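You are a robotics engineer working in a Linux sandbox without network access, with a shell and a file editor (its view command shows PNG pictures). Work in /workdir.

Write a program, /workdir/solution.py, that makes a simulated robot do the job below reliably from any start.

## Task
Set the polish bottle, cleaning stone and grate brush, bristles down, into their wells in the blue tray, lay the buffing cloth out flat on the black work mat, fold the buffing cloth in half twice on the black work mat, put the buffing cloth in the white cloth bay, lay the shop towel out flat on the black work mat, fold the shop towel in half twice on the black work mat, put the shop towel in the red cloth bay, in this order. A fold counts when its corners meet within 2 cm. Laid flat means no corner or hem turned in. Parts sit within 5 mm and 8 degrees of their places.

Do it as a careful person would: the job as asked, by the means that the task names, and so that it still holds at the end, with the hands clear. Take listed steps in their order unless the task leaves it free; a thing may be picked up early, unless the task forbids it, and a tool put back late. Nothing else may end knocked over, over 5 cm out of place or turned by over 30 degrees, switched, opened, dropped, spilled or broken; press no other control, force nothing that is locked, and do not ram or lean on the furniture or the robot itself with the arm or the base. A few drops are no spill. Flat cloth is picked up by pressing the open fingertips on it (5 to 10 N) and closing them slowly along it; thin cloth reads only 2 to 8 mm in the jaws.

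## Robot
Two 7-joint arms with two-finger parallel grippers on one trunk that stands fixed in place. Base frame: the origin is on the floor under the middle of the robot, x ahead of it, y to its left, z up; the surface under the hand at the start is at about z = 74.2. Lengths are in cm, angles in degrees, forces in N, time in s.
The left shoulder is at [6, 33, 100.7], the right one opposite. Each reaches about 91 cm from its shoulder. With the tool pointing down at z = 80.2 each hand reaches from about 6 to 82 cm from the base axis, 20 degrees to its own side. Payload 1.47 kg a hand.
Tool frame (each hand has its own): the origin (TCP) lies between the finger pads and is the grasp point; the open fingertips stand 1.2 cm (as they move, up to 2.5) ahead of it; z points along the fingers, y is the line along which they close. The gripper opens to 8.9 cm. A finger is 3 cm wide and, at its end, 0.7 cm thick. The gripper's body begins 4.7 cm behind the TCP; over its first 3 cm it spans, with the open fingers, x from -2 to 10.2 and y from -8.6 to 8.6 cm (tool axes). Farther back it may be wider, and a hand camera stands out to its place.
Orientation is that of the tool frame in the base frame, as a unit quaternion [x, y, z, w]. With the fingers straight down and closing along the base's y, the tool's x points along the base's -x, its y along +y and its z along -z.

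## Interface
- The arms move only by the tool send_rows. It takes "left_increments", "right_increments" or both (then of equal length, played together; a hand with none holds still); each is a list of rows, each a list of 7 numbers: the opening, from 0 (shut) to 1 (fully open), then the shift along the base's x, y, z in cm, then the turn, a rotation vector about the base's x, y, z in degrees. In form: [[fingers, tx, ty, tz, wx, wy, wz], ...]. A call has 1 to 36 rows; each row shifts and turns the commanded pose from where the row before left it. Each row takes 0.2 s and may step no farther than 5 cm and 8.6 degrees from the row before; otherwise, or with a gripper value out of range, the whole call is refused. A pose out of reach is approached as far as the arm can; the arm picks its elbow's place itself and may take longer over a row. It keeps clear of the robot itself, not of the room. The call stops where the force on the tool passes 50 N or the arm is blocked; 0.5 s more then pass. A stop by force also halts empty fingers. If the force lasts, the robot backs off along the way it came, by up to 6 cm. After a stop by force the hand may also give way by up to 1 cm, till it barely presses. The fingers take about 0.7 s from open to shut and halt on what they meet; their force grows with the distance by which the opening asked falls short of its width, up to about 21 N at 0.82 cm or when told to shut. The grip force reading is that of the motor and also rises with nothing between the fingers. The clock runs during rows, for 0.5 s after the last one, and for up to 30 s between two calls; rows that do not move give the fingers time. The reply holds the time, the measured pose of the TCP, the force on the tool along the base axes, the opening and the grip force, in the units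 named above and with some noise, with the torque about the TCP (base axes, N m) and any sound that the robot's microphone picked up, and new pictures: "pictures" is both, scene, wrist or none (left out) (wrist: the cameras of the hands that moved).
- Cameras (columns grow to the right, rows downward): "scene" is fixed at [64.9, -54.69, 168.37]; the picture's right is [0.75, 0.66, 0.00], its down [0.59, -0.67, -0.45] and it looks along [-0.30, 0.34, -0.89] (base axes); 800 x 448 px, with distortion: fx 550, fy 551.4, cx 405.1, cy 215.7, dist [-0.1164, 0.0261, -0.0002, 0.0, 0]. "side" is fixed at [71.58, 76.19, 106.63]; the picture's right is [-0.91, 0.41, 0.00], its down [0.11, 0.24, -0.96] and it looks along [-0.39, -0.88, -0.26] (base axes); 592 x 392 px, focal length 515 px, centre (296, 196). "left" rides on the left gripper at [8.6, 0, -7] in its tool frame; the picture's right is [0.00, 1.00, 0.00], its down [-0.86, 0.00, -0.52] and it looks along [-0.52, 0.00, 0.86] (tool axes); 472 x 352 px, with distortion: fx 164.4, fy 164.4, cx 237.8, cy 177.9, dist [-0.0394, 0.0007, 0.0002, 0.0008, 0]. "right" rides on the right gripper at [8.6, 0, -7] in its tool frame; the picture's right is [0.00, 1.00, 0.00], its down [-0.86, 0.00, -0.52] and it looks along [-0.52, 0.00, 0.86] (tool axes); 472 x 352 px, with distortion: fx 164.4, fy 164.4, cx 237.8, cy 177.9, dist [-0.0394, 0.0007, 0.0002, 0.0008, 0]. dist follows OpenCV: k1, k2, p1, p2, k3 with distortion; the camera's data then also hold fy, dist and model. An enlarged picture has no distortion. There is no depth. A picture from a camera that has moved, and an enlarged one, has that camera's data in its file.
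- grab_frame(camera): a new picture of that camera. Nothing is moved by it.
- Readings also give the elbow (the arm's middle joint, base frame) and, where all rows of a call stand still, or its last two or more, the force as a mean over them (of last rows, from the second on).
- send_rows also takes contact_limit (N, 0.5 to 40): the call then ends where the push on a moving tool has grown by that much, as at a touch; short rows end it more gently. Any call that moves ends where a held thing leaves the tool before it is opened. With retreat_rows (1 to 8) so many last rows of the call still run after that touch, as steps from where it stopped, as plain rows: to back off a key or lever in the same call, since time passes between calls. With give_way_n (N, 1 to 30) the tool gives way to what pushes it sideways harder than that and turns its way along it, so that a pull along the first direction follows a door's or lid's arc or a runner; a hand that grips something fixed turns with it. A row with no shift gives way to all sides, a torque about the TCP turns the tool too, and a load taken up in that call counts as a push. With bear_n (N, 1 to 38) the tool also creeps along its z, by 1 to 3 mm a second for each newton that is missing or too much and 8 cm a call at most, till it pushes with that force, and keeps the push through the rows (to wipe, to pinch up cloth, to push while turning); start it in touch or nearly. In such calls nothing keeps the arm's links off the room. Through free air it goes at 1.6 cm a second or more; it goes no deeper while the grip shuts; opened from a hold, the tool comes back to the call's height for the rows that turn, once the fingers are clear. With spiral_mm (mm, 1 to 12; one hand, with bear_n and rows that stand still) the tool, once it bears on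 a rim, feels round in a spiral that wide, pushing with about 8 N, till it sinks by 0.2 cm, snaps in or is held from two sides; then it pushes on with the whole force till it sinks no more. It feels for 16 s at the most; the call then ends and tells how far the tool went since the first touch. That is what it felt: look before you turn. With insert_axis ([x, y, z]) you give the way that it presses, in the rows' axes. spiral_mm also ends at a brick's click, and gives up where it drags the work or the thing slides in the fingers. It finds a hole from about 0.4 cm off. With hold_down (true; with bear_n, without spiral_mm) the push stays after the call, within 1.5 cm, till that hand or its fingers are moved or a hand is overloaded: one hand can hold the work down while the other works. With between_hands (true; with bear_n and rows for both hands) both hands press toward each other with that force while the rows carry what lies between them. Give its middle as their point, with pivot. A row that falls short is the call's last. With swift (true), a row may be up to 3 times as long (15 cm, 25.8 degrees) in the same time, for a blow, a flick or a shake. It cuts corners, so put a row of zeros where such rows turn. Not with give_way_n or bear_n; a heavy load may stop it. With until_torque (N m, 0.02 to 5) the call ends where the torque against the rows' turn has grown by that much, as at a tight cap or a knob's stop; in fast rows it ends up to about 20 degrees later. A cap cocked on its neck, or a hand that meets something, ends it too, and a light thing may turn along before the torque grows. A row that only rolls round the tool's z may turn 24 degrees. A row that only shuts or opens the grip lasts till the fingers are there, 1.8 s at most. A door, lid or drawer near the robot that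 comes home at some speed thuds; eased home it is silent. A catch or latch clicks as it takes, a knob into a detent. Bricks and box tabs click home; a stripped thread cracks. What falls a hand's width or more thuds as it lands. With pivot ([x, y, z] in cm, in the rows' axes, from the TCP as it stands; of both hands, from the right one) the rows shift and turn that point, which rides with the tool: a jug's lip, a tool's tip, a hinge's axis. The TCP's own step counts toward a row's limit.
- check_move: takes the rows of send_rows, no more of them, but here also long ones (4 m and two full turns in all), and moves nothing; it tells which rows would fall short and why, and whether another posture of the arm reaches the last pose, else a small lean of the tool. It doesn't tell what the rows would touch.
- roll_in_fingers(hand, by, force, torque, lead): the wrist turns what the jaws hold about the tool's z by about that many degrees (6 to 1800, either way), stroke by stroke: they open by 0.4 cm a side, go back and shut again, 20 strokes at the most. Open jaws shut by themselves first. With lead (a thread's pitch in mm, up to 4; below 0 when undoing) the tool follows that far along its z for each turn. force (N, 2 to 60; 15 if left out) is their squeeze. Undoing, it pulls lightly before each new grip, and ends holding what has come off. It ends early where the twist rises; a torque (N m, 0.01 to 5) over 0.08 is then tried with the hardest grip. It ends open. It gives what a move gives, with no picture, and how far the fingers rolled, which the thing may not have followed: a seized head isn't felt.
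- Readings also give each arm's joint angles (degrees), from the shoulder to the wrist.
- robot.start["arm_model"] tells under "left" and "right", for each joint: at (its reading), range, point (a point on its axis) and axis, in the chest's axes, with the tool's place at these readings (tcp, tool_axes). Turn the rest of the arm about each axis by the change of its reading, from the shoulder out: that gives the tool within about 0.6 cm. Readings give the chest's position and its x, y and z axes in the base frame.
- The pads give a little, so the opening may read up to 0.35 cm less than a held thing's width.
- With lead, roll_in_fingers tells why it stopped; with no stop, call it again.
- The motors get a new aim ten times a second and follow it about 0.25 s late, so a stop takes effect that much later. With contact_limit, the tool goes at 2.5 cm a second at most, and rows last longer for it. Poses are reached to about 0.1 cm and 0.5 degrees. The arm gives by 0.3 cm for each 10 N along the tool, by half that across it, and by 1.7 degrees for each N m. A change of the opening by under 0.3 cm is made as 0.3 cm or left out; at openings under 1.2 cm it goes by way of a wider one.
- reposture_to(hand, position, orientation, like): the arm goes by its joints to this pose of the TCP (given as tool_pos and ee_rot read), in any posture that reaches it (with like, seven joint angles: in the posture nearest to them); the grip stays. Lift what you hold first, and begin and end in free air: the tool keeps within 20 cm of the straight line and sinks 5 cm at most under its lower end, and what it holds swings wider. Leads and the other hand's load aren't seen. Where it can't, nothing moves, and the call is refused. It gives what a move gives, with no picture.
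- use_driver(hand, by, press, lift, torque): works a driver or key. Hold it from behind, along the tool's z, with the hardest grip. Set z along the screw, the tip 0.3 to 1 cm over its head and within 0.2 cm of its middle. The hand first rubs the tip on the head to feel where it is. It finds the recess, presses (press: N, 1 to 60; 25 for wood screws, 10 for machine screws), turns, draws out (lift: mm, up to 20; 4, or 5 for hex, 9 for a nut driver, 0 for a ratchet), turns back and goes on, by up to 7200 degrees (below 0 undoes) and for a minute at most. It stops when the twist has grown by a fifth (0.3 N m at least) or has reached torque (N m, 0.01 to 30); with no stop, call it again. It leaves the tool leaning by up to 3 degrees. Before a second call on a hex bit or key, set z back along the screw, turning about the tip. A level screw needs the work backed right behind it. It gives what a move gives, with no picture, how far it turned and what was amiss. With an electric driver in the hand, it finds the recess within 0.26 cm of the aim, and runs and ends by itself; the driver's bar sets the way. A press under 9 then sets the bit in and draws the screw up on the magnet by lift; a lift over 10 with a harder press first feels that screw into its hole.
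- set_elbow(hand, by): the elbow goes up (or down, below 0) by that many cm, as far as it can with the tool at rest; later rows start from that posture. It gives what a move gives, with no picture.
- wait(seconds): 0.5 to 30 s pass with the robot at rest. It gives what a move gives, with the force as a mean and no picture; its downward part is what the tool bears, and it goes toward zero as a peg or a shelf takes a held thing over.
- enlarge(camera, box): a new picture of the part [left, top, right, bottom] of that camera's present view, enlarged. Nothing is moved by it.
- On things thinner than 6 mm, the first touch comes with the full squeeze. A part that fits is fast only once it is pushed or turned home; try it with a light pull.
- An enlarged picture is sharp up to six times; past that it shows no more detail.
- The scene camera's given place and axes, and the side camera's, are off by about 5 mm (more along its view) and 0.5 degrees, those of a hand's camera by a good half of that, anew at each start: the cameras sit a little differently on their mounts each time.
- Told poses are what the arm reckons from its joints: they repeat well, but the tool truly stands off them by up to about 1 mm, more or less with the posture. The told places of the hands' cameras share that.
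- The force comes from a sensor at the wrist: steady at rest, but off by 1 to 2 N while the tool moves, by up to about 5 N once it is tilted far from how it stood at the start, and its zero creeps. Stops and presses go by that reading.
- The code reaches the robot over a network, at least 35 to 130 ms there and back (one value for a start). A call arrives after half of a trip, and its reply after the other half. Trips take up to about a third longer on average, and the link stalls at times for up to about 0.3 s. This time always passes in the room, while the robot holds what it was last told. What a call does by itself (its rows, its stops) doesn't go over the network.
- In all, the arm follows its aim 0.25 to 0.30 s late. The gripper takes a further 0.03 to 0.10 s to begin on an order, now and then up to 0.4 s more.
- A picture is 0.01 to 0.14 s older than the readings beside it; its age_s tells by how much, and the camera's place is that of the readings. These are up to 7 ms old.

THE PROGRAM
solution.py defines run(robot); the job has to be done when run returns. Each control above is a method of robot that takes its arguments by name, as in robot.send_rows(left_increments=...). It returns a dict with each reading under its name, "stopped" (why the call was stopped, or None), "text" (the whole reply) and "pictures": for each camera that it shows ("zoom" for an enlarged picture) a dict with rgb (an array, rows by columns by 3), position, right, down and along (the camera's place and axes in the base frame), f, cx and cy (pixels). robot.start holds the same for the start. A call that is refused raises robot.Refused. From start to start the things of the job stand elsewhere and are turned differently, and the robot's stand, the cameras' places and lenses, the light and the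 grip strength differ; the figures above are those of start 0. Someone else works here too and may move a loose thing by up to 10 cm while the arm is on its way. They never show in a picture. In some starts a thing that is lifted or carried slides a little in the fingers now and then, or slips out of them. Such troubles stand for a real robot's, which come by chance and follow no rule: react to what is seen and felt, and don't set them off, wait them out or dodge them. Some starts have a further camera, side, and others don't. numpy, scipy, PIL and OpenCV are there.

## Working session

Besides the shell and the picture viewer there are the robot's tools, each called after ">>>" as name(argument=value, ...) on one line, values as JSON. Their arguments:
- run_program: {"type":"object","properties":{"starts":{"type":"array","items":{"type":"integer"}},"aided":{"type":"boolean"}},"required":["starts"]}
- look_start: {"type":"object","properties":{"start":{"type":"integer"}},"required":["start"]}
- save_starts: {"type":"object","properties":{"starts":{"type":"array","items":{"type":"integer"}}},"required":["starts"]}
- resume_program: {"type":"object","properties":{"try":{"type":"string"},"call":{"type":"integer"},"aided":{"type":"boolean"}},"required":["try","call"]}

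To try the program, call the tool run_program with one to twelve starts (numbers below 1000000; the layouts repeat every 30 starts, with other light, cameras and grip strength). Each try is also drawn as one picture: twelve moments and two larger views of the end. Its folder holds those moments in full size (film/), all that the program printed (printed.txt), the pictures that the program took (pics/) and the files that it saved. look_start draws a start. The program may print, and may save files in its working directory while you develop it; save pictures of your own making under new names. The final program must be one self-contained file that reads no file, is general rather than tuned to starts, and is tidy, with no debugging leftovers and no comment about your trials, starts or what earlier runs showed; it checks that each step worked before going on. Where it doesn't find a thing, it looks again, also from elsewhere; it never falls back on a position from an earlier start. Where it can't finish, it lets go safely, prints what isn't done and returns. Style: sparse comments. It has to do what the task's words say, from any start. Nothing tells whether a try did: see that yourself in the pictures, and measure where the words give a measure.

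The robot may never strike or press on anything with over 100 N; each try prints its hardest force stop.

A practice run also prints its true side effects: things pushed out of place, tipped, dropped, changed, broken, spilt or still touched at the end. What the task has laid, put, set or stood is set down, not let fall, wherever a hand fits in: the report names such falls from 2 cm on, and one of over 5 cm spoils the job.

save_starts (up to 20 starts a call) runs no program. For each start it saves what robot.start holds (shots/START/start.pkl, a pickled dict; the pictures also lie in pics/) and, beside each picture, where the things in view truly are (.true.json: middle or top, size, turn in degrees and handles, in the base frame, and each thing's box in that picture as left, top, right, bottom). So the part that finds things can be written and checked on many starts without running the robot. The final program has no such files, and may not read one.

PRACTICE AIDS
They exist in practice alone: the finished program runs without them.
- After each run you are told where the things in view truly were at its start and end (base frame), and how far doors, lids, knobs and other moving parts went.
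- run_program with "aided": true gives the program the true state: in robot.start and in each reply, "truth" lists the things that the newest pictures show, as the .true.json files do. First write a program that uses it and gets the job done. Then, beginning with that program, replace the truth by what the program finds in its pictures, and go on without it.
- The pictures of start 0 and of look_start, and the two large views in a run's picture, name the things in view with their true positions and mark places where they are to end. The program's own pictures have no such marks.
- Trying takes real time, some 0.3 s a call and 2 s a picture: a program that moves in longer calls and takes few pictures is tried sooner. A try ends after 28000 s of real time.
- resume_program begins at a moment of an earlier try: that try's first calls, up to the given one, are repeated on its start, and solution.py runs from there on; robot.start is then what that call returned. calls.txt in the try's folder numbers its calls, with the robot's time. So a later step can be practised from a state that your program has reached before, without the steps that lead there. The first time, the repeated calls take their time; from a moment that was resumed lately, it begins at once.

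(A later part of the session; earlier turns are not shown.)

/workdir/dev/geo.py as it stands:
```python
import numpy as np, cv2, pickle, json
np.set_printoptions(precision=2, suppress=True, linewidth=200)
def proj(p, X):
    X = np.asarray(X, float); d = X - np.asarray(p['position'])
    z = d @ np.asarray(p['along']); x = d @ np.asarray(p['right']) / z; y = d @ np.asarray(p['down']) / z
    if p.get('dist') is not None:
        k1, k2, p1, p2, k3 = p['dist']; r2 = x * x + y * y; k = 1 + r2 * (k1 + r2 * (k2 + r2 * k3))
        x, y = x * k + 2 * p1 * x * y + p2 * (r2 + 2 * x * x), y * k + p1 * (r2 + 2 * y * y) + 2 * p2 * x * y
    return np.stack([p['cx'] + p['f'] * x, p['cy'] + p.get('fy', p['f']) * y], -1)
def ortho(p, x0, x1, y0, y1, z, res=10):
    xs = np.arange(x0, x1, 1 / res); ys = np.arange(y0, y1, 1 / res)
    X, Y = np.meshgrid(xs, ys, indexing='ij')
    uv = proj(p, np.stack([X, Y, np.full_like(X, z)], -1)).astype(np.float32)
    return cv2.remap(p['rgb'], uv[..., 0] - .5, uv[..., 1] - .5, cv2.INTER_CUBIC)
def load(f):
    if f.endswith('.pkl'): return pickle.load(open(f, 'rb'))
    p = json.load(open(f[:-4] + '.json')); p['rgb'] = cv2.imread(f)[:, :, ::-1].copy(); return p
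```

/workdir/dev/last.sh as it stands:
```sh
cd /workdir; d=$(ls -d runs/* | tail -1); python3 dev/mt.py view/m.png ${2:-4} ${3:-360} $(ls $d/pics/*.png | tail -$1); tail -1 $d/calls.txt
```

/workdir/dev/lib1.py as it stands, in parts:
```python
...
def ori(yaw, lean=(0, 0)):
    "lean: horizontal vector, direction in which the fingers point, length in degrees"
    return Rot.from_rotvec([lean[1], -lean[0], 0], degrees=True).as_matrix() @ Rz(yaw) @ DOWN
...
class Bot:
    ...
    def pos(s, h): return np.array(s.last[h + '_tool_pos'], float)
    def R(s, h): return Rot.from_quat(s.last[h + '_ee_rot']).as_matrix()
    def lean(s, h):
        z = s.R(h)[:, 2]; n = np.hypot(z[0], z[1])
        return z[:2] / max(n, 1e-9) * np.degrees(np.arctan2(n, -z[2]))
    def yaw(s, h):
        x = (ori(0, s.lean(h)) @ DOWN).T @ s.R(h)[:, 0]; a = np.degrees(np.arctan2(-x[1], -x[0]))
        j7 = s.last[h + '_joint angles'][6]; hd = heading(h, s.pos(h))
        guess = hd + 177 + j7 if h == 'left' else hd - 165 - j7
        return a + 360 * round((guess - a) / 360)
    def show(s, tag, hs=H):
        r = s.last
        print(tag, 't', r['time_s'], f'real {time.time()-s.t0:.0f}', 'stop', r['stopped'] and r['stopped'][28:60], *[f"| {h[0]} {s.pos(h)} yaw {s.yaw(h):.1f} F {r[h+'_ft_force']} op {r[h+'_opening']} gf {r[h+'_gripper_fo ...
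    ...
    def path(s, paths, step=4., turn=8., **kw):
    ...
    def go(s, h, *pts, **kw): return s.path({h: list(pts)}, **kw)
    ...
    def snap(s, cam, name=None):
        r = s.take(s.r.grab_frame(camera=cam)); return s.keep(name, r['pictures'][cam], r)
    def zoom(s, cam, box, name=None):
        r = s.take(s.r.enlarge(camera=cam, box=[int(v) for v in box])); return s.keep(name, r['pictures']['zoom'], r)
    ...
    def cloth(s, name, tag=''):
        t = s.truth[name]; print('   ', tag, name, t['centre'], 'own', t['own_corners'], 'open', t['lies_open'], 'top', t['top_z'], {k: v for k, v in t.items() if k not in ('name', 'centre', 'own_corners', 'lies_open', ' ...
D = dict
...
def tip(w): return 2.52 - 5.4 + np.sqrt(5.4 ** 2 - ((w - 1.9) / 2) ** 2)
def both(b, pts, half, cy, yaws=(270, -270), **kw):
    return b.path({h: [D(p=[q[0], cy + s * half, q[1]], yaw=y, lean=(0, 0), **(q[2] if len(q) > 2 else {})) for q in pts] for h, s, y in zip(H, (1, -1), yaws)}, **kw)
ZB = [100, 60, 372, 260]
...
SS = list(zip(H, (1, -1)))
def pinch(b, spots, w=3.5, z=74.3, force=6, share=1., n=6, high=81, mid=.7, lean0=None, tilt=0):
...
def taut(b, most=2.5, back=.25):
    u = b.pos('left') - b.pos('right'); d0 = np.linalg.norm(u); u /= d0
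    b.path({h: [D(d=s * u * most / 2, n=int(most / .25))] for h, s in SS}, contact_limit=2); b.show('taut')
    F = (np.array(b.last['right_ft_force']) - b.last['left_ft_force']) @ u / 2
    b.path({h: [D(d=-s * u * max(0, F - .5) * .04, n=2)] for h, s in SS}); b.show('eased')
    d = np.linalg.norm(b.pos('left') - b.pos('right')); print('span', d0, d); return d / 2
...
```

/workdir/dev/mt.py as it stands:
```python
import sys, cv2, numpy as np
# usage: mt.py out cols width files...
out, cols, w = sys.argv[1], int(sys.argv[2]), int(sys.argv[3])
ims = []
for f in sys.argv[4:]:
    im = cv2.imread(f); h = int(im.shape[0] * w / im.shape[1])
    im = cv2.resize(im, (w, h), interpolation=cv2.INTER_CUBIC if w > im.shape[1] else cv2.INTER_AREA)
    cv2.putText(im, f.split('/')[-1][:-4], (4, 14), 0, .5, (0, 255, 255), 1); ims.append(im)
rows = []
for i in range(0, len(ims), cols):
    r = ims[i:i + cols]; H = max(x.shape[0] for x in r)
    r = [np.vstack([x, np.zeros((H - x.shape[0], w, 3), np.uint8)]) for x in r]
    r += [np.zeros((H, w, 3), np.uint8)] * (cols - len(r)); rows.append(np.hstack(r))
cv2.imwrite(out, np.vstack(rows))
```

>>> resume_program(try="runs/021_start8", call=40, aided=true)

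```text
start 8: the program ran to its end; ended at 85 s after 7 calls; force stops 0; side effects: none; picture: runs/022_start8/film.png
truly, at the start (base frame, cm): polish bottle middle [54.2, -4.1, 80.1], turned 105.0 degrees; cleaning stone middle [52.4, -17.3, 76.3], turned -41.0 degrees; grate brush middle [35.8, -12.0, 76.1], turned 14.0 degrees; buffing cloth middle [37.0, 22.6, 74.6], its own corners [[26.5, 36.2, 74.1], [28.3, 9.6, 74.1], [46.9, 9.1, 74.1], [46.5, 35.3, 74.1]], 62% lying open; black work mat top [45.6, -11.1, 74.2], turned -90.0 degrees; white cloth bay top [36.6, -45.3, 74.3], turned -90.0 degrees; shop towel middle [62.3, 23.3, 74.9], its own corners [[54.3, 36.2, 74.1], [50.6, 10.3, 74.2], [72.7, 11.2, 74.1], [72.6, 36.9, 74.1]], 61% lying open; red cloth bay top [54.6, -45.3, 74.3], turned -90.0 degrees; care kit tray middle [45.6, -42.1, 75.5], turned -90.0 degrees
truly, at the end (base frame, cm): polish bottle middle [32.7, -32.6, 80.3], turned 105.0 degrees; cleaning stone middle [41.6, -32.6, 76.5], turned -89.0 degrees; grate brush middle [54.8, -32.6, 76.4], turned 90.0 degrees; buffing cloth middle [45.3, -10.0, 74.3], its own corners [[31.0, 4.4, 74.3], [31.3, -23.5, 74.3], [59.2, -22.4, 74.3], [57.2, 2.6, 74.3]], 98% lying open; black work mat top [45.6, -11.1, 74.2], turned -90.0 degrees; white cloth bay top [36.6, -45.3, 74.3], turned -90.0 degrees; shop towel middle [62.3, 23.3, 74.9], its own corners [[54.3, 36.2, 74.1], [50.6, 10.3, 74.2], [72.7, 11.2, 74.1], [72.6, 36.9, 74.1]], 61% lying open; red cloth bay top [54.6, -45.3, 74.3], turned -90.0 degrees; care kit tray middle [45.6, -42.1, 75.5], turned -90.0 degrees; polish carton middle [85.2, 34.1, 80.5], turned -88.0 degrees
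```

```bash
sh /workdir/dev/last.sh 3 3 472
```

```text
47 85.3 s enlarge
```

View /workdir/view/m.png

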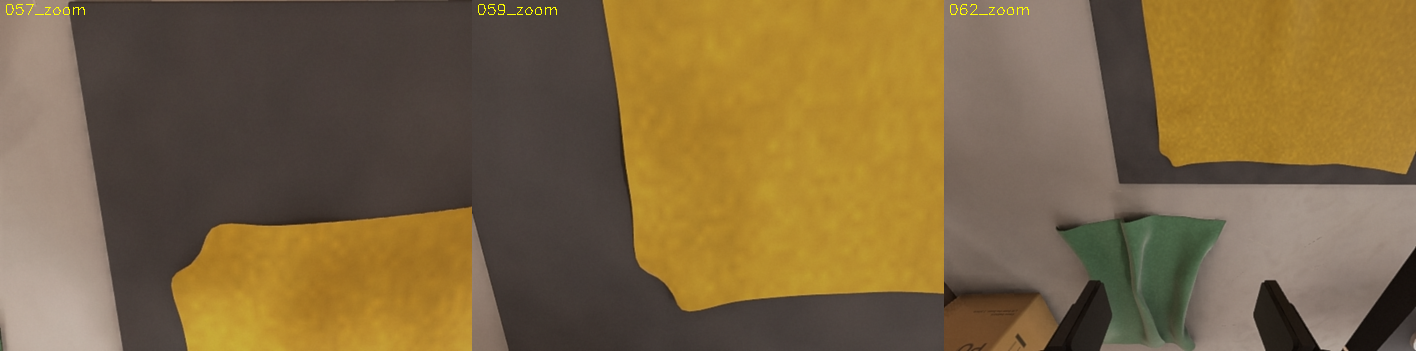

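```bash
cd /workdir; cat > dev/e16.py <<'EOF'
def run(robot):
    b = Bot(robot); N = 'buffing cloth'; w = 4.2; mid = .7
    b.grip = {h: w / 8.9 for h in H}; Z = [150, 90, 322, 220]
    b.zoom('left', Z); b.cloth(N)
    b.path({h: [D(n=3)] for h in H}, bear_n=6); b.zoom('left', Z); b.cloth(N)
    for k in range(4):
        g = w - (k + 1) * (w - mid) / 4
        b.path({h: [D(g=g / 8.9, d=[0, -s * (w - mid) / 8, 0], n=2)] for h, s in SS}, bear_n=6); b.zoom('left', Z); b.cloth(N)
    b.path({h: [D(g=0)] for h in H}); b.zoom('left', Z); b.cloth(N)
    b.path({h: [D(d=[0, 0, 3])] for h in H}); b.zoom('left', Z); b.cloth(N)
EOF
cat dev/lib1.py dev/e16.py > solution.py
```

```text
(no output)
```

>>> resume_program(try="runs/021_start8", call=26, aided=true)

```text
start 8: the program ran to its end; ended at 63 s after 15 calls; force stops 0; side effects: buff cloth is still touched; picture: runs/023_start8/film.png
truly, at the start (base frame, cm): polish bottle middle [54.2, -4.1, 80.1], turned 105.0 degrees; cleaning stone middle [52.4, -17.3, 76.3], turned -41.0 degrees; grate brush middle [35.8, -12.0, 76.1], turned 14.0 degrees; buffing cloth middle [37.0, 22.6, 74.6], its own corners [[26.5, 36.2, 74.1], [28.3, 9.6, 74.1], [46.9, 9.1, 74.1], [46.5, 35.3, 74.1]], 62% lying open; black work mat top [45.6, -11.1, 74.2], turned -90.0 degrees; white cloth bay top [36.6, -45.3, 74.3], turned -90.0 degrees; shop towel middle [62.3, 23.3, 74.9], its own corners [[54.3, 36.2, 74.1], [50.6, 10.3, 74.2], [72.7, 11.2, 74.1], [72.6, 36.9, 74.1]], 61% lying open; red cloth bay top [54.6, -45.3, 74.3], turned -90.0 degrees; care kit tray middle [45.6, -42.1, 75.5], turned -90.0 degrees
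truly, at the end (base frame, cm): polish bottle middle [32.7, -32.6, 80.3], turned 105.0 degrees; cleaning stone middle [41.6, -32.6, 76.5], turned -89.0 degrees; grate brush middle [54.8, -32.6, 76.4], turned 90.0 degrees; buffing cloth middle [37.0, 22.7, 75.0], its own corners [[26.5, 36.2, 74.1], [28.3, 9.6, 74.1], [46.8, 13.6, 75.3], [45.9, 30.9, 74.2]], 57% lying open; black work mat top [45.6, -11.1, 74.2], turned -90.0 degrees; white cloth bay top [36.6, -45.3, 74.3], turned -90.0 degrees; shop towel middle [62.3, 23.3, 74.9], its own corners [[54.3, 36.2, 74.1], [50.6, 10.3, 74.2], [72.7, 11.2, 74.1], [72.6, 36.9, 74.1]], 61% lying open; red cloth bay top [54.6, -45.3, 74.3], turned -90.0 degrees; polish carton middle [85.2, 34.1, 80.5], turned -88.0 degrees
     buffing cloth [37.0, 22.6, 74.5] own [[26.5, 36.2, 74.1], [28.3, 9.6, 74.1], [46.8, 9.2, 74.0], [46.5, 35.3, 74.1]] open 0.62 top 77.0 {}
     buffing cloth [37.0, 22.6, 74.5] own [[26.5, 36.2, 74.1], [28.3, 9.6, 74.1], [46.9, 9.3, 74.0], [46.7, 35.3, 74.0]] open 0.62 top 77.0 {}
     buffing cloth [37.0, 22.6, 74.5] own [[26.5, 36.2, 74.1], [28.3, 9.6, 74.1], [47.0, 10.2, 74.0], [46.7, 34.5, 74.0]] open 0.61 top 77.0 {}
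     buffing cloth [37.1, 22.6, 74.6] own [[26.5, 36.2, 74.1], [28.3, 9.6, 74.1], [47.0, 11.1, 74.0], [46.7, 33.6, 74.0]] open 0.61 top 77.0 {}
     buffing cloth [37.1, 22.6, 74.6] own [[26.5, 36.2, 74.1], [28.3, 9.6, 74.1], [47.0, 12.0, 74.0], [46.7, 32.6, 74.0]] open 0.59 top 77.0 {}
     buffing cloth [37.1, 22.7, 74.6] own [[26.5, 36.2, 74.1], [28.3, 9.6, 74.1], [47.0, 12.8, 74.0], [46.7, 32.4, 74.1]] open 0.58 top 76.9 {}
     buffing cloth [37.1, 22.7, 74.6] own [[26.5, 36.2, 74.1], [28.3, 9.6, 74.1], [47.0, 12.9, 74.0], [46.6, 32.5, 74.1]] open 0.58 top 76.9 {}
     buffing cloth [37.0, 22.7, 75.0] own [[26.5, 36.2, 74.1], [28.3, 9.6, 74.1], [46.8, 13.6, 75.3], [45.9, 30.9, 74.2]] open 0.57 top 78.1 {}
```

```bash
sh /workdir/dev/last.sh 8 4 360
```

```text
41 63.0 s enlarge
```

View /workdir/view/m.png

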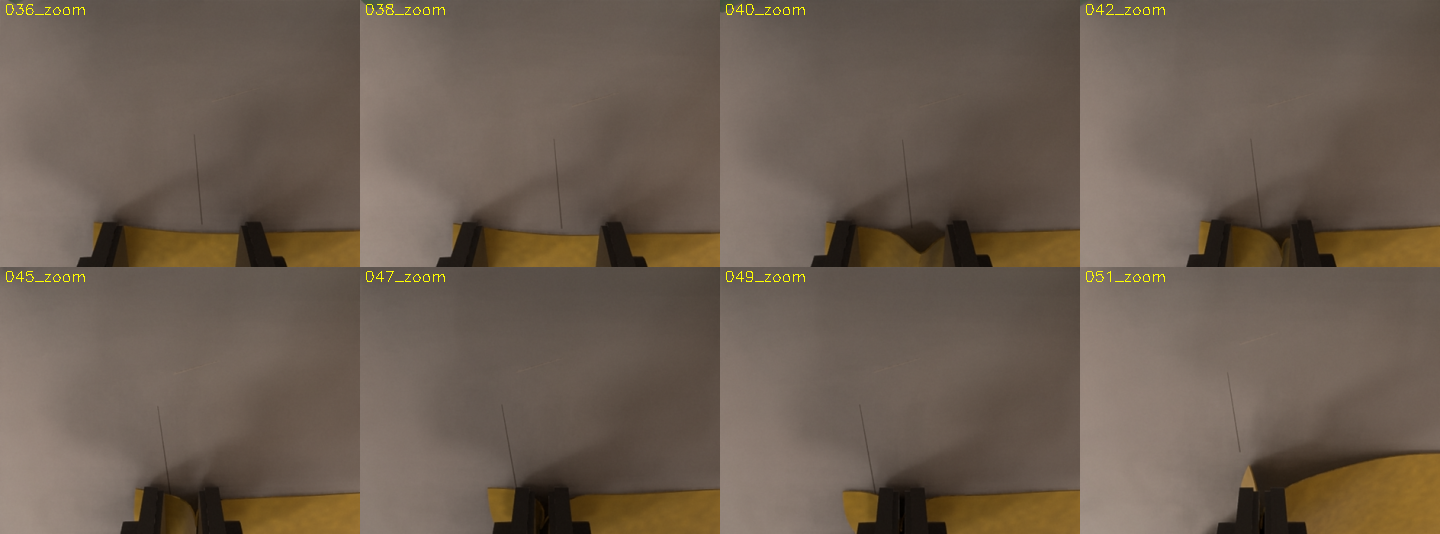

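```bash
cd /workdir; cat > dev/e17.py <<'EOF'
def run(robot):
    b = Bot(robot); N = 'buffing cloth'; h = 'right'; Z = [150, 90, 322, 220]
    b.go('left', D(p=[45, 25, 95], yaw=180))
    b.go(h, D(z=92), D(p=[41, -9.5, 88], yaw=0, g=.6), D(z=80)); b.zoom(h, [100, 20, 372, 220], 'z1'); b.cloth(N)
    b.go(h, D(z=88), D(p=[40, -9.5, 88], yaw=-90), D(z=80)); b.zoom(h, [100, 20, 372, 220], 'z2')
    b.go(h, D(z=92), D(p=[44, -9.5, 92])); b.snap(h, 'z3')
EOF
cat dev/lib1.py dev/e17.py > solution.py
```

```text
(no output)
```

>>> resume_program(try="runs/021_start8", call=57, aided=true)

```text
start 8: the program ran to its end; ended at 137 s after 8 calls; force stops 0; side effects: none; picture: runs/024_start8/film.png
truly, at the start (base frame, cm): polish bottle middle [54.2, -4.1, 80.1], turned 105.0 degrees; cleaning stone middle [52.4, -17.3, 76.3], turned -41.0 degrees; grate brush middle [35.8, -12.0, 76.1], turned 14.0 degrees; buffing cloth middle [37.0, 22.6, 74.6], its own corners [[26.5, 36.2, 74.1], [28.3, 9.6, 74.1], [46.9, 9.1, 74.1], [46.5, 35.3, 74.1]], 62% lying open; black work mat top [45.6, -11.1, 74.2], turned -90.0 degrees; white cloth bay top [36.6, -45.3, 74.3], turned -90.0 degrees; shop towel middle [62.3, 23.3, 74.9], its own corners [[54.3, 36.2, 74.1], [50.6, 10.3, 74.2], [72.7, 11.2, 74.1], [72.6, 36.9, 74.1]], 61% lying open; red cloth bay top [54.6, -45.3, 74.3], turned -90.0 degrees; care kit tray middle [45.6, -42.1, 75.5], turned -90.0 degrees
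truly, at the end (base frame, cm): polish bottle middle [32.7, -32.6, 80.3], turned 105.0 degrees; cleaning stone middle [41.6, -32.6, 76.5], turned -89.0 degrees; grate brush middle [54.8, -32.6, 76.4], turned 90.0 degrees; buffing cloth middle [44.9, -10.0, 74.3], its own corners [[39.5, 5.2, 74.3], [38.2, -22.8, 74.7], [38.2, -24.2, 74.3], [37.6, 2.5, 75.1]], 57% lying open; black work mat top [45.6, -11.1, 74.2], turned -90.0 degrees; white cloth bay top [36.6, -45.3, 74.3], turned -90.0 degrees; shop towel middle [62.3, 23.3, 74.9], its own corners [[54.3, 36.2, 74.1], [50.6, 10.3, 74.2], [72.7, 11.2, 74.1], [72.6, 36.9, 74.1]], 61% lying open; red cloth bay top [54.6, -45.3, 74.3], turned -90.0 degrees; care kit tray middle [45.6, -42.1, 75.5], turned -90.0 degrees; polish carton middle [85.2, 34.1, 80.5], turned -88.0 degrees
     buffing cloth [44.9, -10.0, 74.3] own [[39.5, 5.2, 74.3], [38.2, -22.8, 74.7], [38.2, -24.2, 74.3], [37.6, 2.5, 75.1]] open 0.57 top 75.5 {}
```

```bash
cd /workdir; d=$(ls -d runs/* | tail -1); python3 - <<EOF
import sys; sys.path.insert(0,'dev')
from geo import *
o=[ortho(load('$d/z%d.pkl'%k),34,44,-17,-2,74.35,res=40) for k in (1,2)]
for im in o:
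    for x in range(10): cv2.putText(im,str(34+x),(2,x*40+5),0,.45,(0,255,255),1); cv2.line(im,(24,x*40),(34,x*40),(0,255,255),1)
cv2.imwrite('view/m.png',np.hstack(o)[:,:,::-1])
EOF
```

```text
(no output)
```

View /workdir/view/m.png

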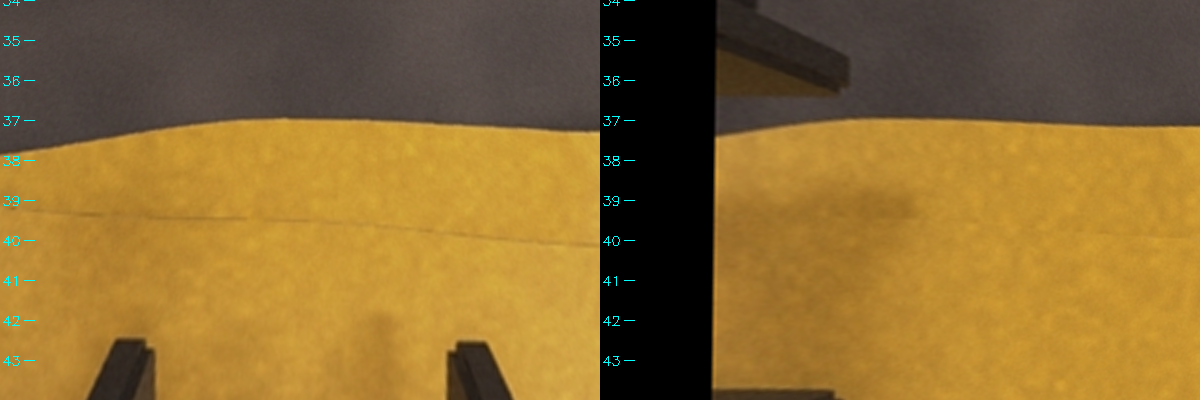

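```bash
cd /workdir; cat >> dev/lib1.py <<'EOF'
def corner_tcp(P, o, th, w):
    o = np.array(o, float); s, c = np.sin(np.radians(th)), np.cos(np.radians(th))
    return np.array(P) - tip(w) * np.r_[-o * s, -c] - 1.5 * np.r_[o * c, -s]
def pinch2(b, spots, w=4.6, force=6, n=9, mid=.7, high=83):
    "spots: hand -> (low corner xyz, outward, lean angle, yaw)"
    P = {h: (corner_tcp(p, o, th, w), -np.array(o, float) * th, y) for h, (p, o, th, y) in spots.items()}
    b.path({h: [D(z=max(high, b.pos(h)[2])), D(p=[*c[:2], high], yaw=y, g=w / 8.9, lean=l), D(p=c + [0, 0, .8]), D(p=c + [0, 0, .05], n=2)] for h, (c, l, y) in P.items()}); b.show('at', list(P))
    b.path({h: [D(n=3), D(g=mid / 8.9, n=n)] for h in P}, bear_n=force); b.show('half', list(P))
    b.path({h: [D(g=0)] for h in P})
    for h in P:
        if b.last[h + '_gripper_force'] < 9:
            print('weak0', b.last[h + '_opening'], b.last[h + '_gripper_force']); b.go(h, D(g=(b.last[h + '_opening'] + .4) / 8.9)); b.go(h, D(g=0))
    b.show('pinched', list(P))
def fold2_lay(b, N, my, dy=1):
    P0 = {h: b.pos(h) for h in H}; L0 = {h: b.lean(h) for h in H}
    b.path({h: [D(d=[0, 0, 4])] for h in H}, step=2); b.zoom('right', ZB); b.zoom('left', ZB)
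    b.path({h: [D(d=[0, 0, 10])] for h in H}, step=2); b.show('up'); b.zoom('right', ZB); b.zoom('left', ZB); b.cloth(N)
    pts = [(-8, 15, 0), (-8, 13.5, 0), (-3, 11.4, 0), (1, 8.2, 10), (7, 3.7, 20), (11.5, .6, 25)]
    b.path({h: [D(p=[P0[h][0], my + dy * q[0], P0[h][2] + q[1]], lean=L0[h] + (0, -dy * q[2])) for q in pts] for h in H}, step=1.5); b.show('laid'); b.zoom('right', ZB); b.cloth(N)
    b.path({h: [D(g=1.8 / 8.9, d=[0, dy * .6, .3], n=2), D(d=[0, dy * 3, 1.5], n=3)] for h, s in SS})
    b.path({h: [D(d=[0, 0, 3]), D(d=[s * 3, s * 10, 6])] for h, s in SS}); b.snap('left'); b.snap('right'); b.cloth(N)
EOF
cat > dev/e18.py <<'EOF'
def run(robot):
    b = Bot(robot); N = 'buffing cloth'; my = -9.9
    b.path({'left': [D(p=[56, 0, 92], yaw=180, lean=(-12, 0))], 'right': [D(p=[36, -18, 92], yaw=-180)]})
    b.go('right', D(yaw=0, lean=(12, 0)))
    pinch2(b, {'left': ([51.6, my, 74.4], (1, 0), 12, 180), 'right': ([37.8, my, 74.3], (-1, 0), 12, 0)})
    b.zoom('right', ZB); b.zoom('left', ZB)
    if min(b.last[h + '_opening'] for h in H) < .1: return
    fold2_lay(b, N, -11.1)
EOF
cat dev/lib1.py dev/e18.py > solution.py
```

```text
(no output)
```

>>> resume_program(try="runs/021_start8", call=57, aided=true)

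```text
start 8: the program ran to its end; ended at 154 s after 23 calls; force stops 0; side effects: none; picture: runs/025_start8/film.png
truly, at the start (base frame, cm): polish bottle middle [54.2, -4.1, 80.1], turned 105.0 degrees; cleaning stone middle [52.4, -17.3, 76.3], turned -41.0 degrees; grate brush middle [35.8, -12.0, 76.1], turned 14.0 degrees; buffing cloth middle [37.0, 22.6, 74.6], its own corners [[26.5, 36.2, 74.1], [28.3, 9.6, 74.1], [46.9, 9.1, 74.1], [46.5, 35.3, 74.1]], 62% lying open; black work mat top [45.6, -11.1, 74.2], turned -90.0 degrees; white cloth bay top [36.6, -45.3, 74.3], turned -90.0 degrees; shop towel middle [62.3, 23.3, 74.9], its own corners [[54.3, 36.2, 74.1], [50.6, 10.3, 74.2], [72.7, 11.2, 74.1], [72.6, 36.9, 74.1]], 61% lying open; red cloth bay top [54.6, -45.3, 74.3], turned -90.0 degrees; care kit tray middle [45.6, -42.1, 75.5], turned -90.0 degrees
truly, at the end (base frame, cm): polish bottle middle [32.7, -32.6, 80.3], turned 105.0 degrees; cleaning stone middle [41.6, -32.6, 76.5], turned -89.0 degrees; grate brush middle [54.8, -32.6, 76.4], turned 90.0 degrees; buffing cloth middle [44.7, -22.0, 75.3], its own corners [[39.1, -15.5, 75.4], [38.2, -18.2, 74.3], [38.5, -17.2, 74.3], [38.0, -17.1, 75.4]], 24% lying open; black work mat top [45.6, -11.1, 74.2], turned -90.0 degrees; white cloth bay top [36.6, -45.3, 74.3], turned -90.0 degrees; shop towel middle [62.3, 23.3, 74.9], its own corners [[54.3, 36.2, 74.1], [50.6, 10.3, 74.2], [72.7, 11.2, 74.1], [72.6, 36.9, 74.1]], 61% lying open; red cloth bay top [54.6, -45.3, 74.3], turned -90.0 degrees; care kit tray middle [45.6, -42.1, 75.5], turned -90.0 degrees
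at t 131.4 real 11 stop None | l [50.59 -9.94 77.09] yaw 180.0 F [0.0, 0.3, 0.2] op 4.55 gf 0.2 | r [38.84 -9.85 76.94] yaw -0.1 F [0.6, -0.1, 0.2] op 4.55 gf 0.5
half t 134.8 real 25 stop None | l [ 50.62 -10.17  77.04] yaw 180.0 F [-0.3, -1.3, 6.6] op 0.52 gf 2.5 | r [38.91 -9.91 77.05] yaw -0.2 F [0.9, -2.9, 6.9] op 0.88 gf 7.4
weak0 0.52 3.1
weak0 0.88 7.6
pinched t 146.2 real 71 stop None | l [ 50.62 -10.19  77.07] yaw 180.0 F [-0.3, 0.2, 0.6] op 0.29 gf 21.7 | r [38.93 -9.92 77.09] yaw -0.2 F [0.9, -0.4, 0.0] op 0.21 gf 21.5
up t 149.0 real 86 stop None | l [50.51 -9.91 90.56] yaw 180.0 F [-0.4, 0.0, -0.5] op 0.21 gf 22.1 | r [38.85 -9.93 90.86] yaw -0.2 F [1.2, -0.3, 0.0] op 0.21 gf 22.0
     buffing cloth [45.3, -10.1, 83.0] own [[40.7, -7.5, 75.6], [39.5, -11.9, 77.7], [39.2, -11.2, 75.9], [38.5, -7.2, 76.6]] open 0.13 top 90.0 {}
laid t 151.2 real 96 stop None | l [ 50.47 -17.04  91.8 ] yaw 180.0 F [-0.2, -0.2, -0.2] op 0.21 gf 21.6 | r [ 38.89 -17.74  91.88] yaw -0.2 F [1.0, -0.2, 0.0] op 0.21 gf 22.1
     buffing cloth [45.4, -17.5, 84.1] own [[41.0, -14.7, 76.7], [39.7, -19.0, 78.6], [39.3, -18.1, 77.0], [38.3, -16.2, 77.3]] open 0.11 top 91.1 {}
     buffing cloth [44.7, -22.0, 75.3] own [[39.1, -15.5, 75.4], [38.2, -18.2, 74.3], [38.5, -17.2, 74.3], [38.0, -17.1, 75.4]] open 0.24 top 78.5 {}
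```

```bash
sh /workdir/dev/last.sh 9 5 300
```

```text
80 154.4 s grab_frame
```

View /workdir/view/m.png

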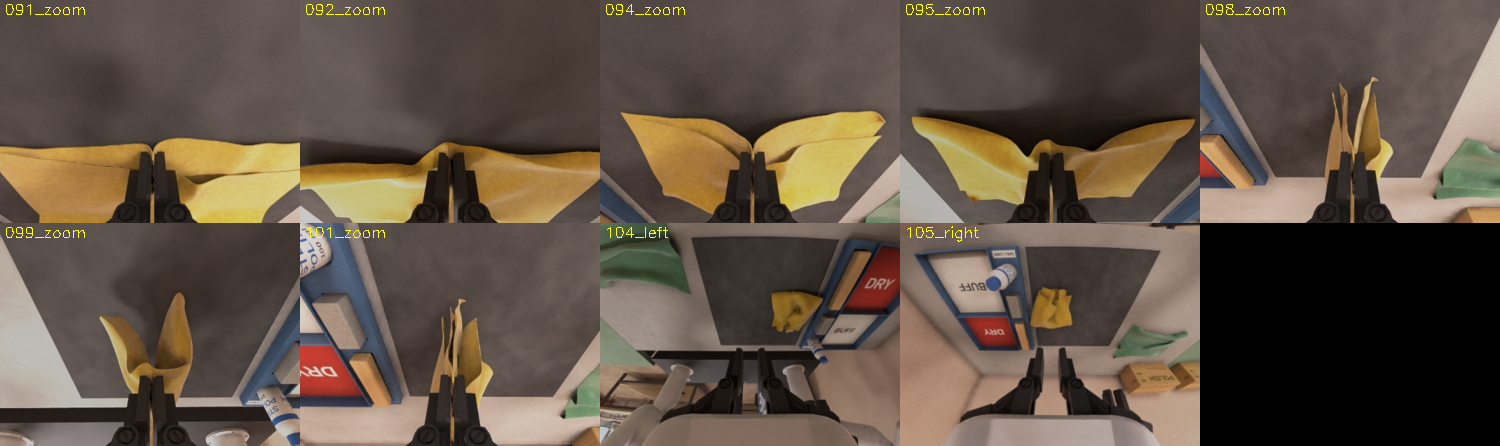

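```bash
cd /workdir; cat > dev/e19.py <<'EOF'
def rows_to(b, h, p, yaw, lean, g=0.):
    R0 = b.R(h); n = 1; y0 = b.yaw(h); l0 = b.lean(h); p0 = b.pos(h); out = []; n = 6
    for k in range(1, n + 1):
        t = k / n; R1 = ori(y0 + t * (yaw - y0), l0 + t * (np.array(lean) - l0))
        out.append([g, *map(float, (np.array(p) - p0) / n), *map(float, Rot.from_matrix(R1 @ R0.T).as_rotvec(degrees=True))]); R0 = R1
    return out
def run(robot):
    b = Bot(robot)
    both(b, [(45, 100)], 15, -5)
    def chk(tag, A):
        r = robot.check_move(**{h + '_increments': rows_to(b, h, *A[h]) for h in H}); print(tag, r['text'][:420].replace('\n', ' '))
    for mx, my in ((45, -11), (55, 4), (38, -11)):
        for half, th in ((5.5, 0), (5.5, 10), (5.5, 20)):
            chk(f'Y {mx} {my} {half} {th}', {h: ([mx, my + s * half, 90], s * 270, (0, -s * th)) for h, s in SS})
    b.path({'left': [D(p=[56, 5, 100], yaw=180, lean=(-12, 0))], 'right': [D(p=[36, -18, 100], yaw=0, lean=(12, 0))]})
    for mx, my in ((45, -11), (45, -19), (55, 4), (55, -10)):
        for half, th in ((5.5, 12), (5.5, 25)):
            chk(f'X {mx} {my} {half} {th}', {h: ([mx + s * half, my, 90], 180 if s > 0 else 0, (-s * th, 0)) for h, s in SS})
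EOF
cat dev/lib1.py dev/e19.py > solution.py
```

```text
(no output)
```

>>> resume_program(try="runs/004_start8", call=22)

```text
start 8: the program ran to its end; ended at 62 s after 19 calls; force stops 0; side effects: none; picture: runs/026_start8/film.png
truly, at the start (base frame, cm): polish bottle middle [54.2, -4.1, 80.1], turned 105.0 degrees; cleaning stone middle [52.4, -17.3, 76.3], turned -41.0 degrees; grate brush middle [35.8, -12.0, 76.1], turned 14.0 degrees; buffing cloth middle [37.0, 22.6, 74.6], its own corners [[26.5, 36.2, 74.1], [28.3, 9.6, 74.1], [46.9, 9.1, 74.1], [46.5, 35.3, 74.1]], 62% lying open; black work mat top [45.6, -11.1, 74.2], turned -90.0 degrees; white cloth bay top [36.6, -45.3, 74.3], turned -90.0 degrees; shop towel middle [62.3, 23.3, 74.9], its own corners [[54.3, 36.2, 74.1], [50.6, 10.3, 74.2], [72.7, 11.2, 74.1], [72.6, 36.9, 74.1]], 61% lying open; red cloth bay top [54.6, -45.3, 74.3], turned -90.0 degrees; care kit tray middle [45.6, -42.1, 75.5], turned -90.0 degrees
truly, at the end (base frame, cm): polish bottle middle [32.7, -32.6, 80.3], turned 105.0 degrees; cleaning stone middle [41.6, -32.6, 76.5], turned -89.0 degrees; grate brush middle [54.8, -32.6, 76.4], turned 90.0 degrees; buffing cloth middle [37.0, 22.6, 74.6], its own corners [[26.5, 36.2, 74.1], [28.3, 9.6, 74.1], [46.9, 9.1, 74.1], [46.5, 35.3, 74.1]], 62% lying open; black work mat top [45.6, -11.1, 74.2], turned -90.0 degrees; white cloth bay top [36.6, -45.3, 74.3], turned -90.0 degrees; shop towel middle [62.3, 23.3, 74.9], its own corners [[54.3, 36.2, 74.1], [50.6, 10.3, 74.2], [72.7, 11.2, 74.1], [72.6, 36.9, 74.1]], 61% lying open; red cloth bay top [54.6, -45.3, 74.3], turned -90.0 degrees; care kit tray middle [45.6, -42.1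, 75.5], turned -90.0 degrees
Y 45 -11 5.5 0 every row is in reach
Y 45 -11 5.5 10 every row is in reach
Y 45 -11 5.5 20 every row is in reach
Y 55 4 5.5 0 every row is in reach
Y 55 4 5.5 10 every row is in reach
Y 55 4 5.5 20 every row is in reach
Y 38 -11 5.5 0 every row is in reach
Y 38 -11 5.5 10 every row is in reach
Y 38 -11 5.5 20 every row is in reach
X 45 -11 5.5 12 every row is in reach
X 45 -11 5.5 25 every row is in reach
X 45 -19 5.5 12 left hand would fall short: row 6 (row 6: the arm is stretched; short by 3.1 cm and 0.0 degrees; no clear posture reaches the last pose from here; it does with the tool turned by [-10.0, -11.0, 2.0] degrees about the base axes)
X 45 -19 5.5 25 left hand would fall short: row 4, 5, 6 (row 4: the arm is stretched; short by 2.0 cm and 1.0 degrees; no clear posture reaches the last pose from here; it does with the tool turned by [-19.0, -21.0, 9.0] degrees about the base axes)
X 55 4 5.5 12 every row is in reach
X 55 4 5.5 25 left hand would fall short: row 6 (row 6: the arm is stretched; short by 1.4 cm and 2.0 degrees; no clear posture reaches the last pose from here; it does with the tool turned by [0.0, -15.0, 0.0] degrees about the base axes)
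X 55 -10 5.5 12 left hand would fall short: row 5, 6 (row 5: the arm is stretched; short by 2.6 cm and 0.0 degrees; no clear posture reaches the last pose from here; it does with the tool turned by [0.0, -30.0, 0.0] degrees about the base axes)
X 55 -10 5.5 25 left hand would fall short: row 3, 4, 5, 6 (row 3: the arm is stretched; short by 1.1 cm and 1.0 degrees; no clear posture reaches the last pose from here; it does with the tool turned by [-19.0, -21.0, 9.0] degrees about the base axes)
```

```bash
cd /workdir; cat $(ls -d runs/* | tail -1)/printed.txt | cut -c1-330 | head -12
```

```text
Y 45 -11 5.5 0 every row is in reach
Y 45 -11 5.5 10 every row is in reach
Y 45 -11 5.5 20 every row is in reach
Y 55 4 5.5 0 every row is in reach
Y 55 4 5.5 10 every row is in reach
Y 55 4 5.5 20 every row is in reach
Y 38 -11 5.5 0 every row is in reach
Y 38 -11 5.5 10 every row is in reach
Y 38 -11 5.5 20 every row is in reach
X 45 -11 5.5 12 every row is in reach
X 45 -11 5.5 25 every row is in reach
X 45 -19 5.5 12 left hand would fall short: row 6 (row 6: the arm is stretched; short by 3.1 cm and 0.0 degrees; no clear posture reaches the last pose from here; it does with the tool turned by [-10.0, -11.0, 2.0] degrees about the base axes)
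```

```bash
cd /workdir; cat >> dev/lib1.py <<'EOF'
def lay_flat(b, N, mx, my, rel=2.5):
    Y = (270, -90); w = 4.4; m = 3.3
    b.path({h: [D(z=96)] for h in H}); both(b, [(42, 96)], 13, 22, Y); b.snap('left'); b.cloth(N)
    c = np.array(b.truth[N]['own_corners'])[:, :2]; u = (c[3] - c[2]) / np.linalg.norm(c[3] - c[2]); o = np.array([u[1], -u[0]]); a = np.degrees(np.arctan2(-u[0], u[1]))
    pinch(b, {'left': (c[3] - 1.7 * u - m * o, o, 270 + a), 'right': (c[2] + 1.7 * u - m * o, o, -90 + a)}, z=74.1, w=w, n=9, tilt=1.2); b.zoom('left', ZB); b.zoom('right', ZB)
    if min(b.last[h + '_opening'] for h in H) < .1: return
    half = np.linalg.norm(b.pos('left') - b.pos('right')) / 2; cy = (b.pos('left') + b.pos('right'))[1] / 2
    both(b, [(43, 80)], half, cy, Y); half = taut(b, 3)
    both(b, [(42, 86), (35, 104)], half, cy, Y)
    both(b, [(mx - 18, 104), (mx - 18, 104, D(n=3))], half, my, Y); b.cloth(N)
    both(b, [(mx - 13, 101.5), (mx + 5, 84), (mx + 11, 76.8 + rel)], half, my, Y, step=2); b.show('laid'); b.zoom('left', ZB); b.cloth(N)
    b.path({h: [D(g=4 / 8.9, d=[2, 0, 0]), D(d=[1, 0, 1], n=2)] for h in H}); b.zoom('left', ZB); b.zoom('right', ZB)
    both(b, [(mx + 4, 92)], 13, my, Y); b.snap('right'); b.cloth(N)
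    return True
EOF
cat > dev/e15.py <<'EOF'
def run(robot):
    b = Bot(robot); N = 'buffing cloth'; mx, my = 45.6, -11.1
    lay_flat(b, N, mx, my)
EOF
cat dev/lib1.py dev/e15.py > solution.py
```

```text
(no output)
```

>>> resume_program(try="runs/004_start8", call=22, aided=true)

```text
start 8: the program ran to its end; ended at 78 s after 20 calls; force stops 0; side effects: none; picture: runs/027_start8/film.png
truly, at the start (base frame, cm): polish bottle middle [54.2, -4.1, 80.1], turned 105.0 degrees; cleaning stone middle [52.4, -17.3, 76.3], turned -41.0 degrees; grate brush middle [35.8, -12.0, 76.1], turned 14.0 degrees; buffing cloth middle [37.0, 22.6, 74.6], its own corners [[26.5, 36.2, 74.1], [28.3, 9.6, 74.1], [46.9, 9.1, 74.1], [46.5, 35.3, 74.1]], 62% lying open; black work mat top [45.6, -11.1, 74.2], turned -90.0 degrees; white cloth bay top [36.6, -45.3, 74.3], turned -90.0 degrees; shop towel middle [62.3, 23.3, 74.9], its own corners [[54.3, 36.2, 74.1], [50.6, 10.3, 74.2], [72.7, 11.2, 74.1], [72.6, 36.9, 74.1]], 61% lying open; red cloth bay top [54.6, -45.3, 74.3], turned -90.0 degrees; care kit tray middle [45.6, -42.1, 75.5], turned -90.0 degrees
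truly, at the end (base frame, cm): polish bottle middle [32.7, -32.6, 80.3], turned 105.0 degrees; cleaning stone middle [41.6, -32.6, 76.5], turned -89.0 degrees; grate brush middle [54.8, -32.6, 76.4], turned 90.0 degrees; buffing cloth middle [46.9, -10.1, 74.3], its own corners [[33.1, 4.8, 74.3], [32.1, -23.1, 74.3], [58.8, -24.4, 74.3], [59.7, 3.3, 74.3]], 98% lying open; black work mat top [45.6, -11.1, 74.2], turned -90.0 degrees; white cloth bay top [36.6, -45.3, 74.3], turned -90.0 degrees; shop towel middle [62.3, 23.3, 74.9], its own corners [[54.3, 36.2, 74.1], [50.6, 10.3, 74.2], [72.7, 11.2, 74.1], [72.6, 36.9, 74.1]], 61% lying open; red cloth bay top [54.6, -45.3, 74.3], turned -90.0 degrees; care kit tray middle [45.6, -42.1, 75.5], turned -90.0 degrees
     buffing cloth [37.0, 22.6, 74.6] own [[26.5, 36.2, 74.1], [28.3, 9.6, 74.1], [46.9, 9.1, 74.1], [46.5, 35.3, 74.1]] open 0.62 top 76.9 {}
half t 60.5 real 18 stop None | l [43.75 33.63 76.55] yaw 271.3 F [0.8, 0.5, 4.3] op 0.44 gf 0.1 | r [44.11 10.86 76.57] yaw -89.4 F [0.9, 0.0, 5.3] op 0.73 gf 0.0
pinched t 61.4 real 21 stop None | l [43.71 33.63 76.53] yaw 271.1 F [-0.6, 0.2, 5.7] op 0.21 gf 21.2 | r [44.02 10.88 76.57] yaw -89.4 F [0.6, -0.3, 5.2] op 0.21 gf 16.0
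taut t 64.4 real 31 stop ): the force on the tool changed | l [42.84 34.26 79.67] yaw 270.2 F [0.0, -1.4, 0.1] op 0.21 gf 21.2 | r [42.88 10.17 79.67] yaw -89.8 F [0.2, 1.6, -0.3] op 0.21 gf 16.5
eased t 65.4 real 33 stop None | l [42.84 34.23 79.68] yaw 270.2 F [-0.2, -0.9, -0.1] op 0.21 gf 21.7 | r [42.89 10.16 79.67] yaw -89.8 F [0.3, 1.4, -0.2] op 0.21 gf 16.2
span 23.040974371757805 24.07005400907941
     buffing cloth [27.7, -10.6, 90.6] own [[28.1, 3.9, 76.4], [27.1, -23.6, 76.4], [27.6, -25.0, 101.6], [27.7, 2.9, 101.6]] open 0.08 top 102.9 {}
laid t 75.0 real 60 stop None | l [56.58  0.99 79.24] yaw 269.8 F [0.2, -1.7, 0.3] op 0.21 gf 21.5 | r [ 56.6  -23.15  79.17] yaw -90.2 F [0.4, 1.6, -0.2] op 0.21 gf 15.9
     buffing cloth [46.1, -10.6, 74.9] own [[31.9, 3.9, 74.3], [31.7, -23.5, 74.3], [56.6, -24.9, 76.7], [56.6, 3.0, 76.8]] open 0.88 top 78.2 {}
     buffing cloth [46.9, -10.1, 74.3] own [[33.1, 4.8, 74.3], [32.1, -23.1, 74.3], [58.8, -24.4, 74.3], [59.7, 3.3, 74.3]] open 0.98 top 75.6 {}
```

```bash
sh /workdir/dev/last.sh 6 3 400
```

```text
42 78.0 s grab_frame
```

View /workdir/view/m.png

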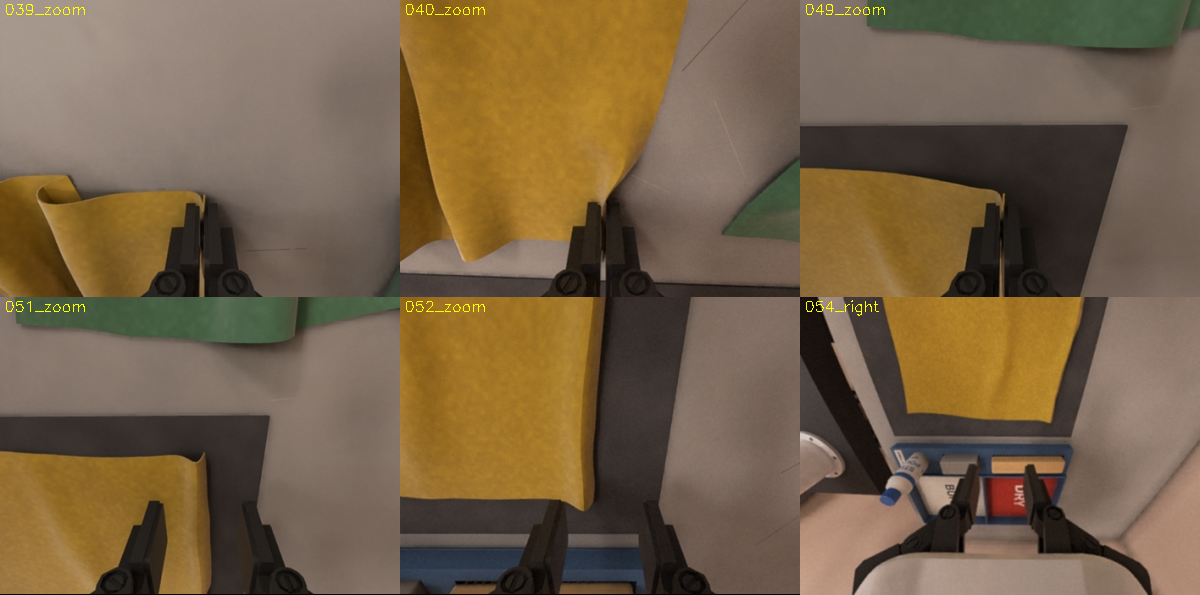

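```bash
cd /workdir; cat >> dev/lib1.py <<'EOF'
def press_drag(b, spots, force=3, w=0., z=74.3):
    "spots: hand -> (xy, shift, yaw)"
    b.path({h: [D(z=max(81, b.pos(h)[2])), D(p=[*p, 81], yaw=y, g=w / 8.9, lean=(0, 0)), D(z=z + tip(max(w, 1.9)) + .8), D(z=z + tip(max(w, 1.9)) + .05, n=2)] for h, (p, d, y) in spots.items()})
    n = int(max(np.linalg.norm(d) for p, d, y in spots.values()) / .5) + 1
    b.path({h: [D(n=2), D(d=[*d, 0], n=n)] for h, (p, d, y) in spots.items()}, bear_n=force); b.show('dragged', list(spots))
    b.path({h: [D(d=[0, 0, .6], n=2), D(d=[0, 0, 4])] for h in spots})
def fold1(b, N, mx, my, xc):
    Y = (270, -90); w = 4.0
    both(b, [(mx, 86)], 13, my, Y); b.snap('right')
    c = np.array(b.truth[N]['own_corners'])[:, :2]; L = (c[0] + c[3]) / 2; R = (c[1] + c[2]) / 2
    pinch(b, {'left': (L + [-w / 2, -1.6], (1, 0), 270), 'right': (R + [-w / 2, 1.6], (1, 0), -90)}, share=.5, w=w, n=9); b.snap('left'); b.cloth(N)
    if min(b.last[h + '_opening'] for h in H) < .1: return
    half = np.linalg.norm(b.pos('left') - b.pos('right')) / 2; cy = (b.pos('left') + b.pos('right'))[1] / 2; x = L[0]
    both(b, [(x, 79)], half, cy, Y); half = taut(b)
    both(b, [(x, 91), (xc - 19.5, 94, D(n=6)), (xc - 19.5, 90.3, D(n=4))], half, cy, Y, step=3); b.snap('scene'); b.cloth(N)
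    pts = [(xc - 14.5, 88.2, 0), (xc - 10.5, 85, 10), (xc - 4.5, 80.5, 25), (xc, 77.2, 35)]
    b.path({h: [D(p=[q[0], cy + s * half, q[1]], lean=(-q[2], 0)) for q in pts] for h, s in SS}, step=1.5); b.show('laid')
    b.path({h: [D(g=1.6 / 8.9, d=[.6, 0, .3], n=2), D(d=[3, 0, 1.5], n=3)] for h, s in SS})
    b.path({h: [D(d=[0, 0, 3])] for h in H}); both(b, [(xc - 6, 92)], 12, my, Y); b.snap('right'); b.cloth(N)
    return True
EOF
cat > dev/e20.py <<'EOF'
def run(robot):
    b = Bot(robot); N = 'buffing cloth'; mx, my = 45.6, -11.1; b.snap('right')
    c = np.array(b.truth[N]['own_corners'])[:, :2]
    press_drag(b, {'left': (c[0] + [1.6, -2], (-3.2, -.4), 270), 'right': (c[1] + [1.6, 2], (-2.4, -.9), -90)})
    both(b, [(mx, 92)], 13, my, (270, -90)); b.snap('right'); b.cloth(N)
    fold1(b, N, mx, my, 49)
EOF
cat dev/lib1.py dev/e20.py > solution.py
```

```text
(no output)
```

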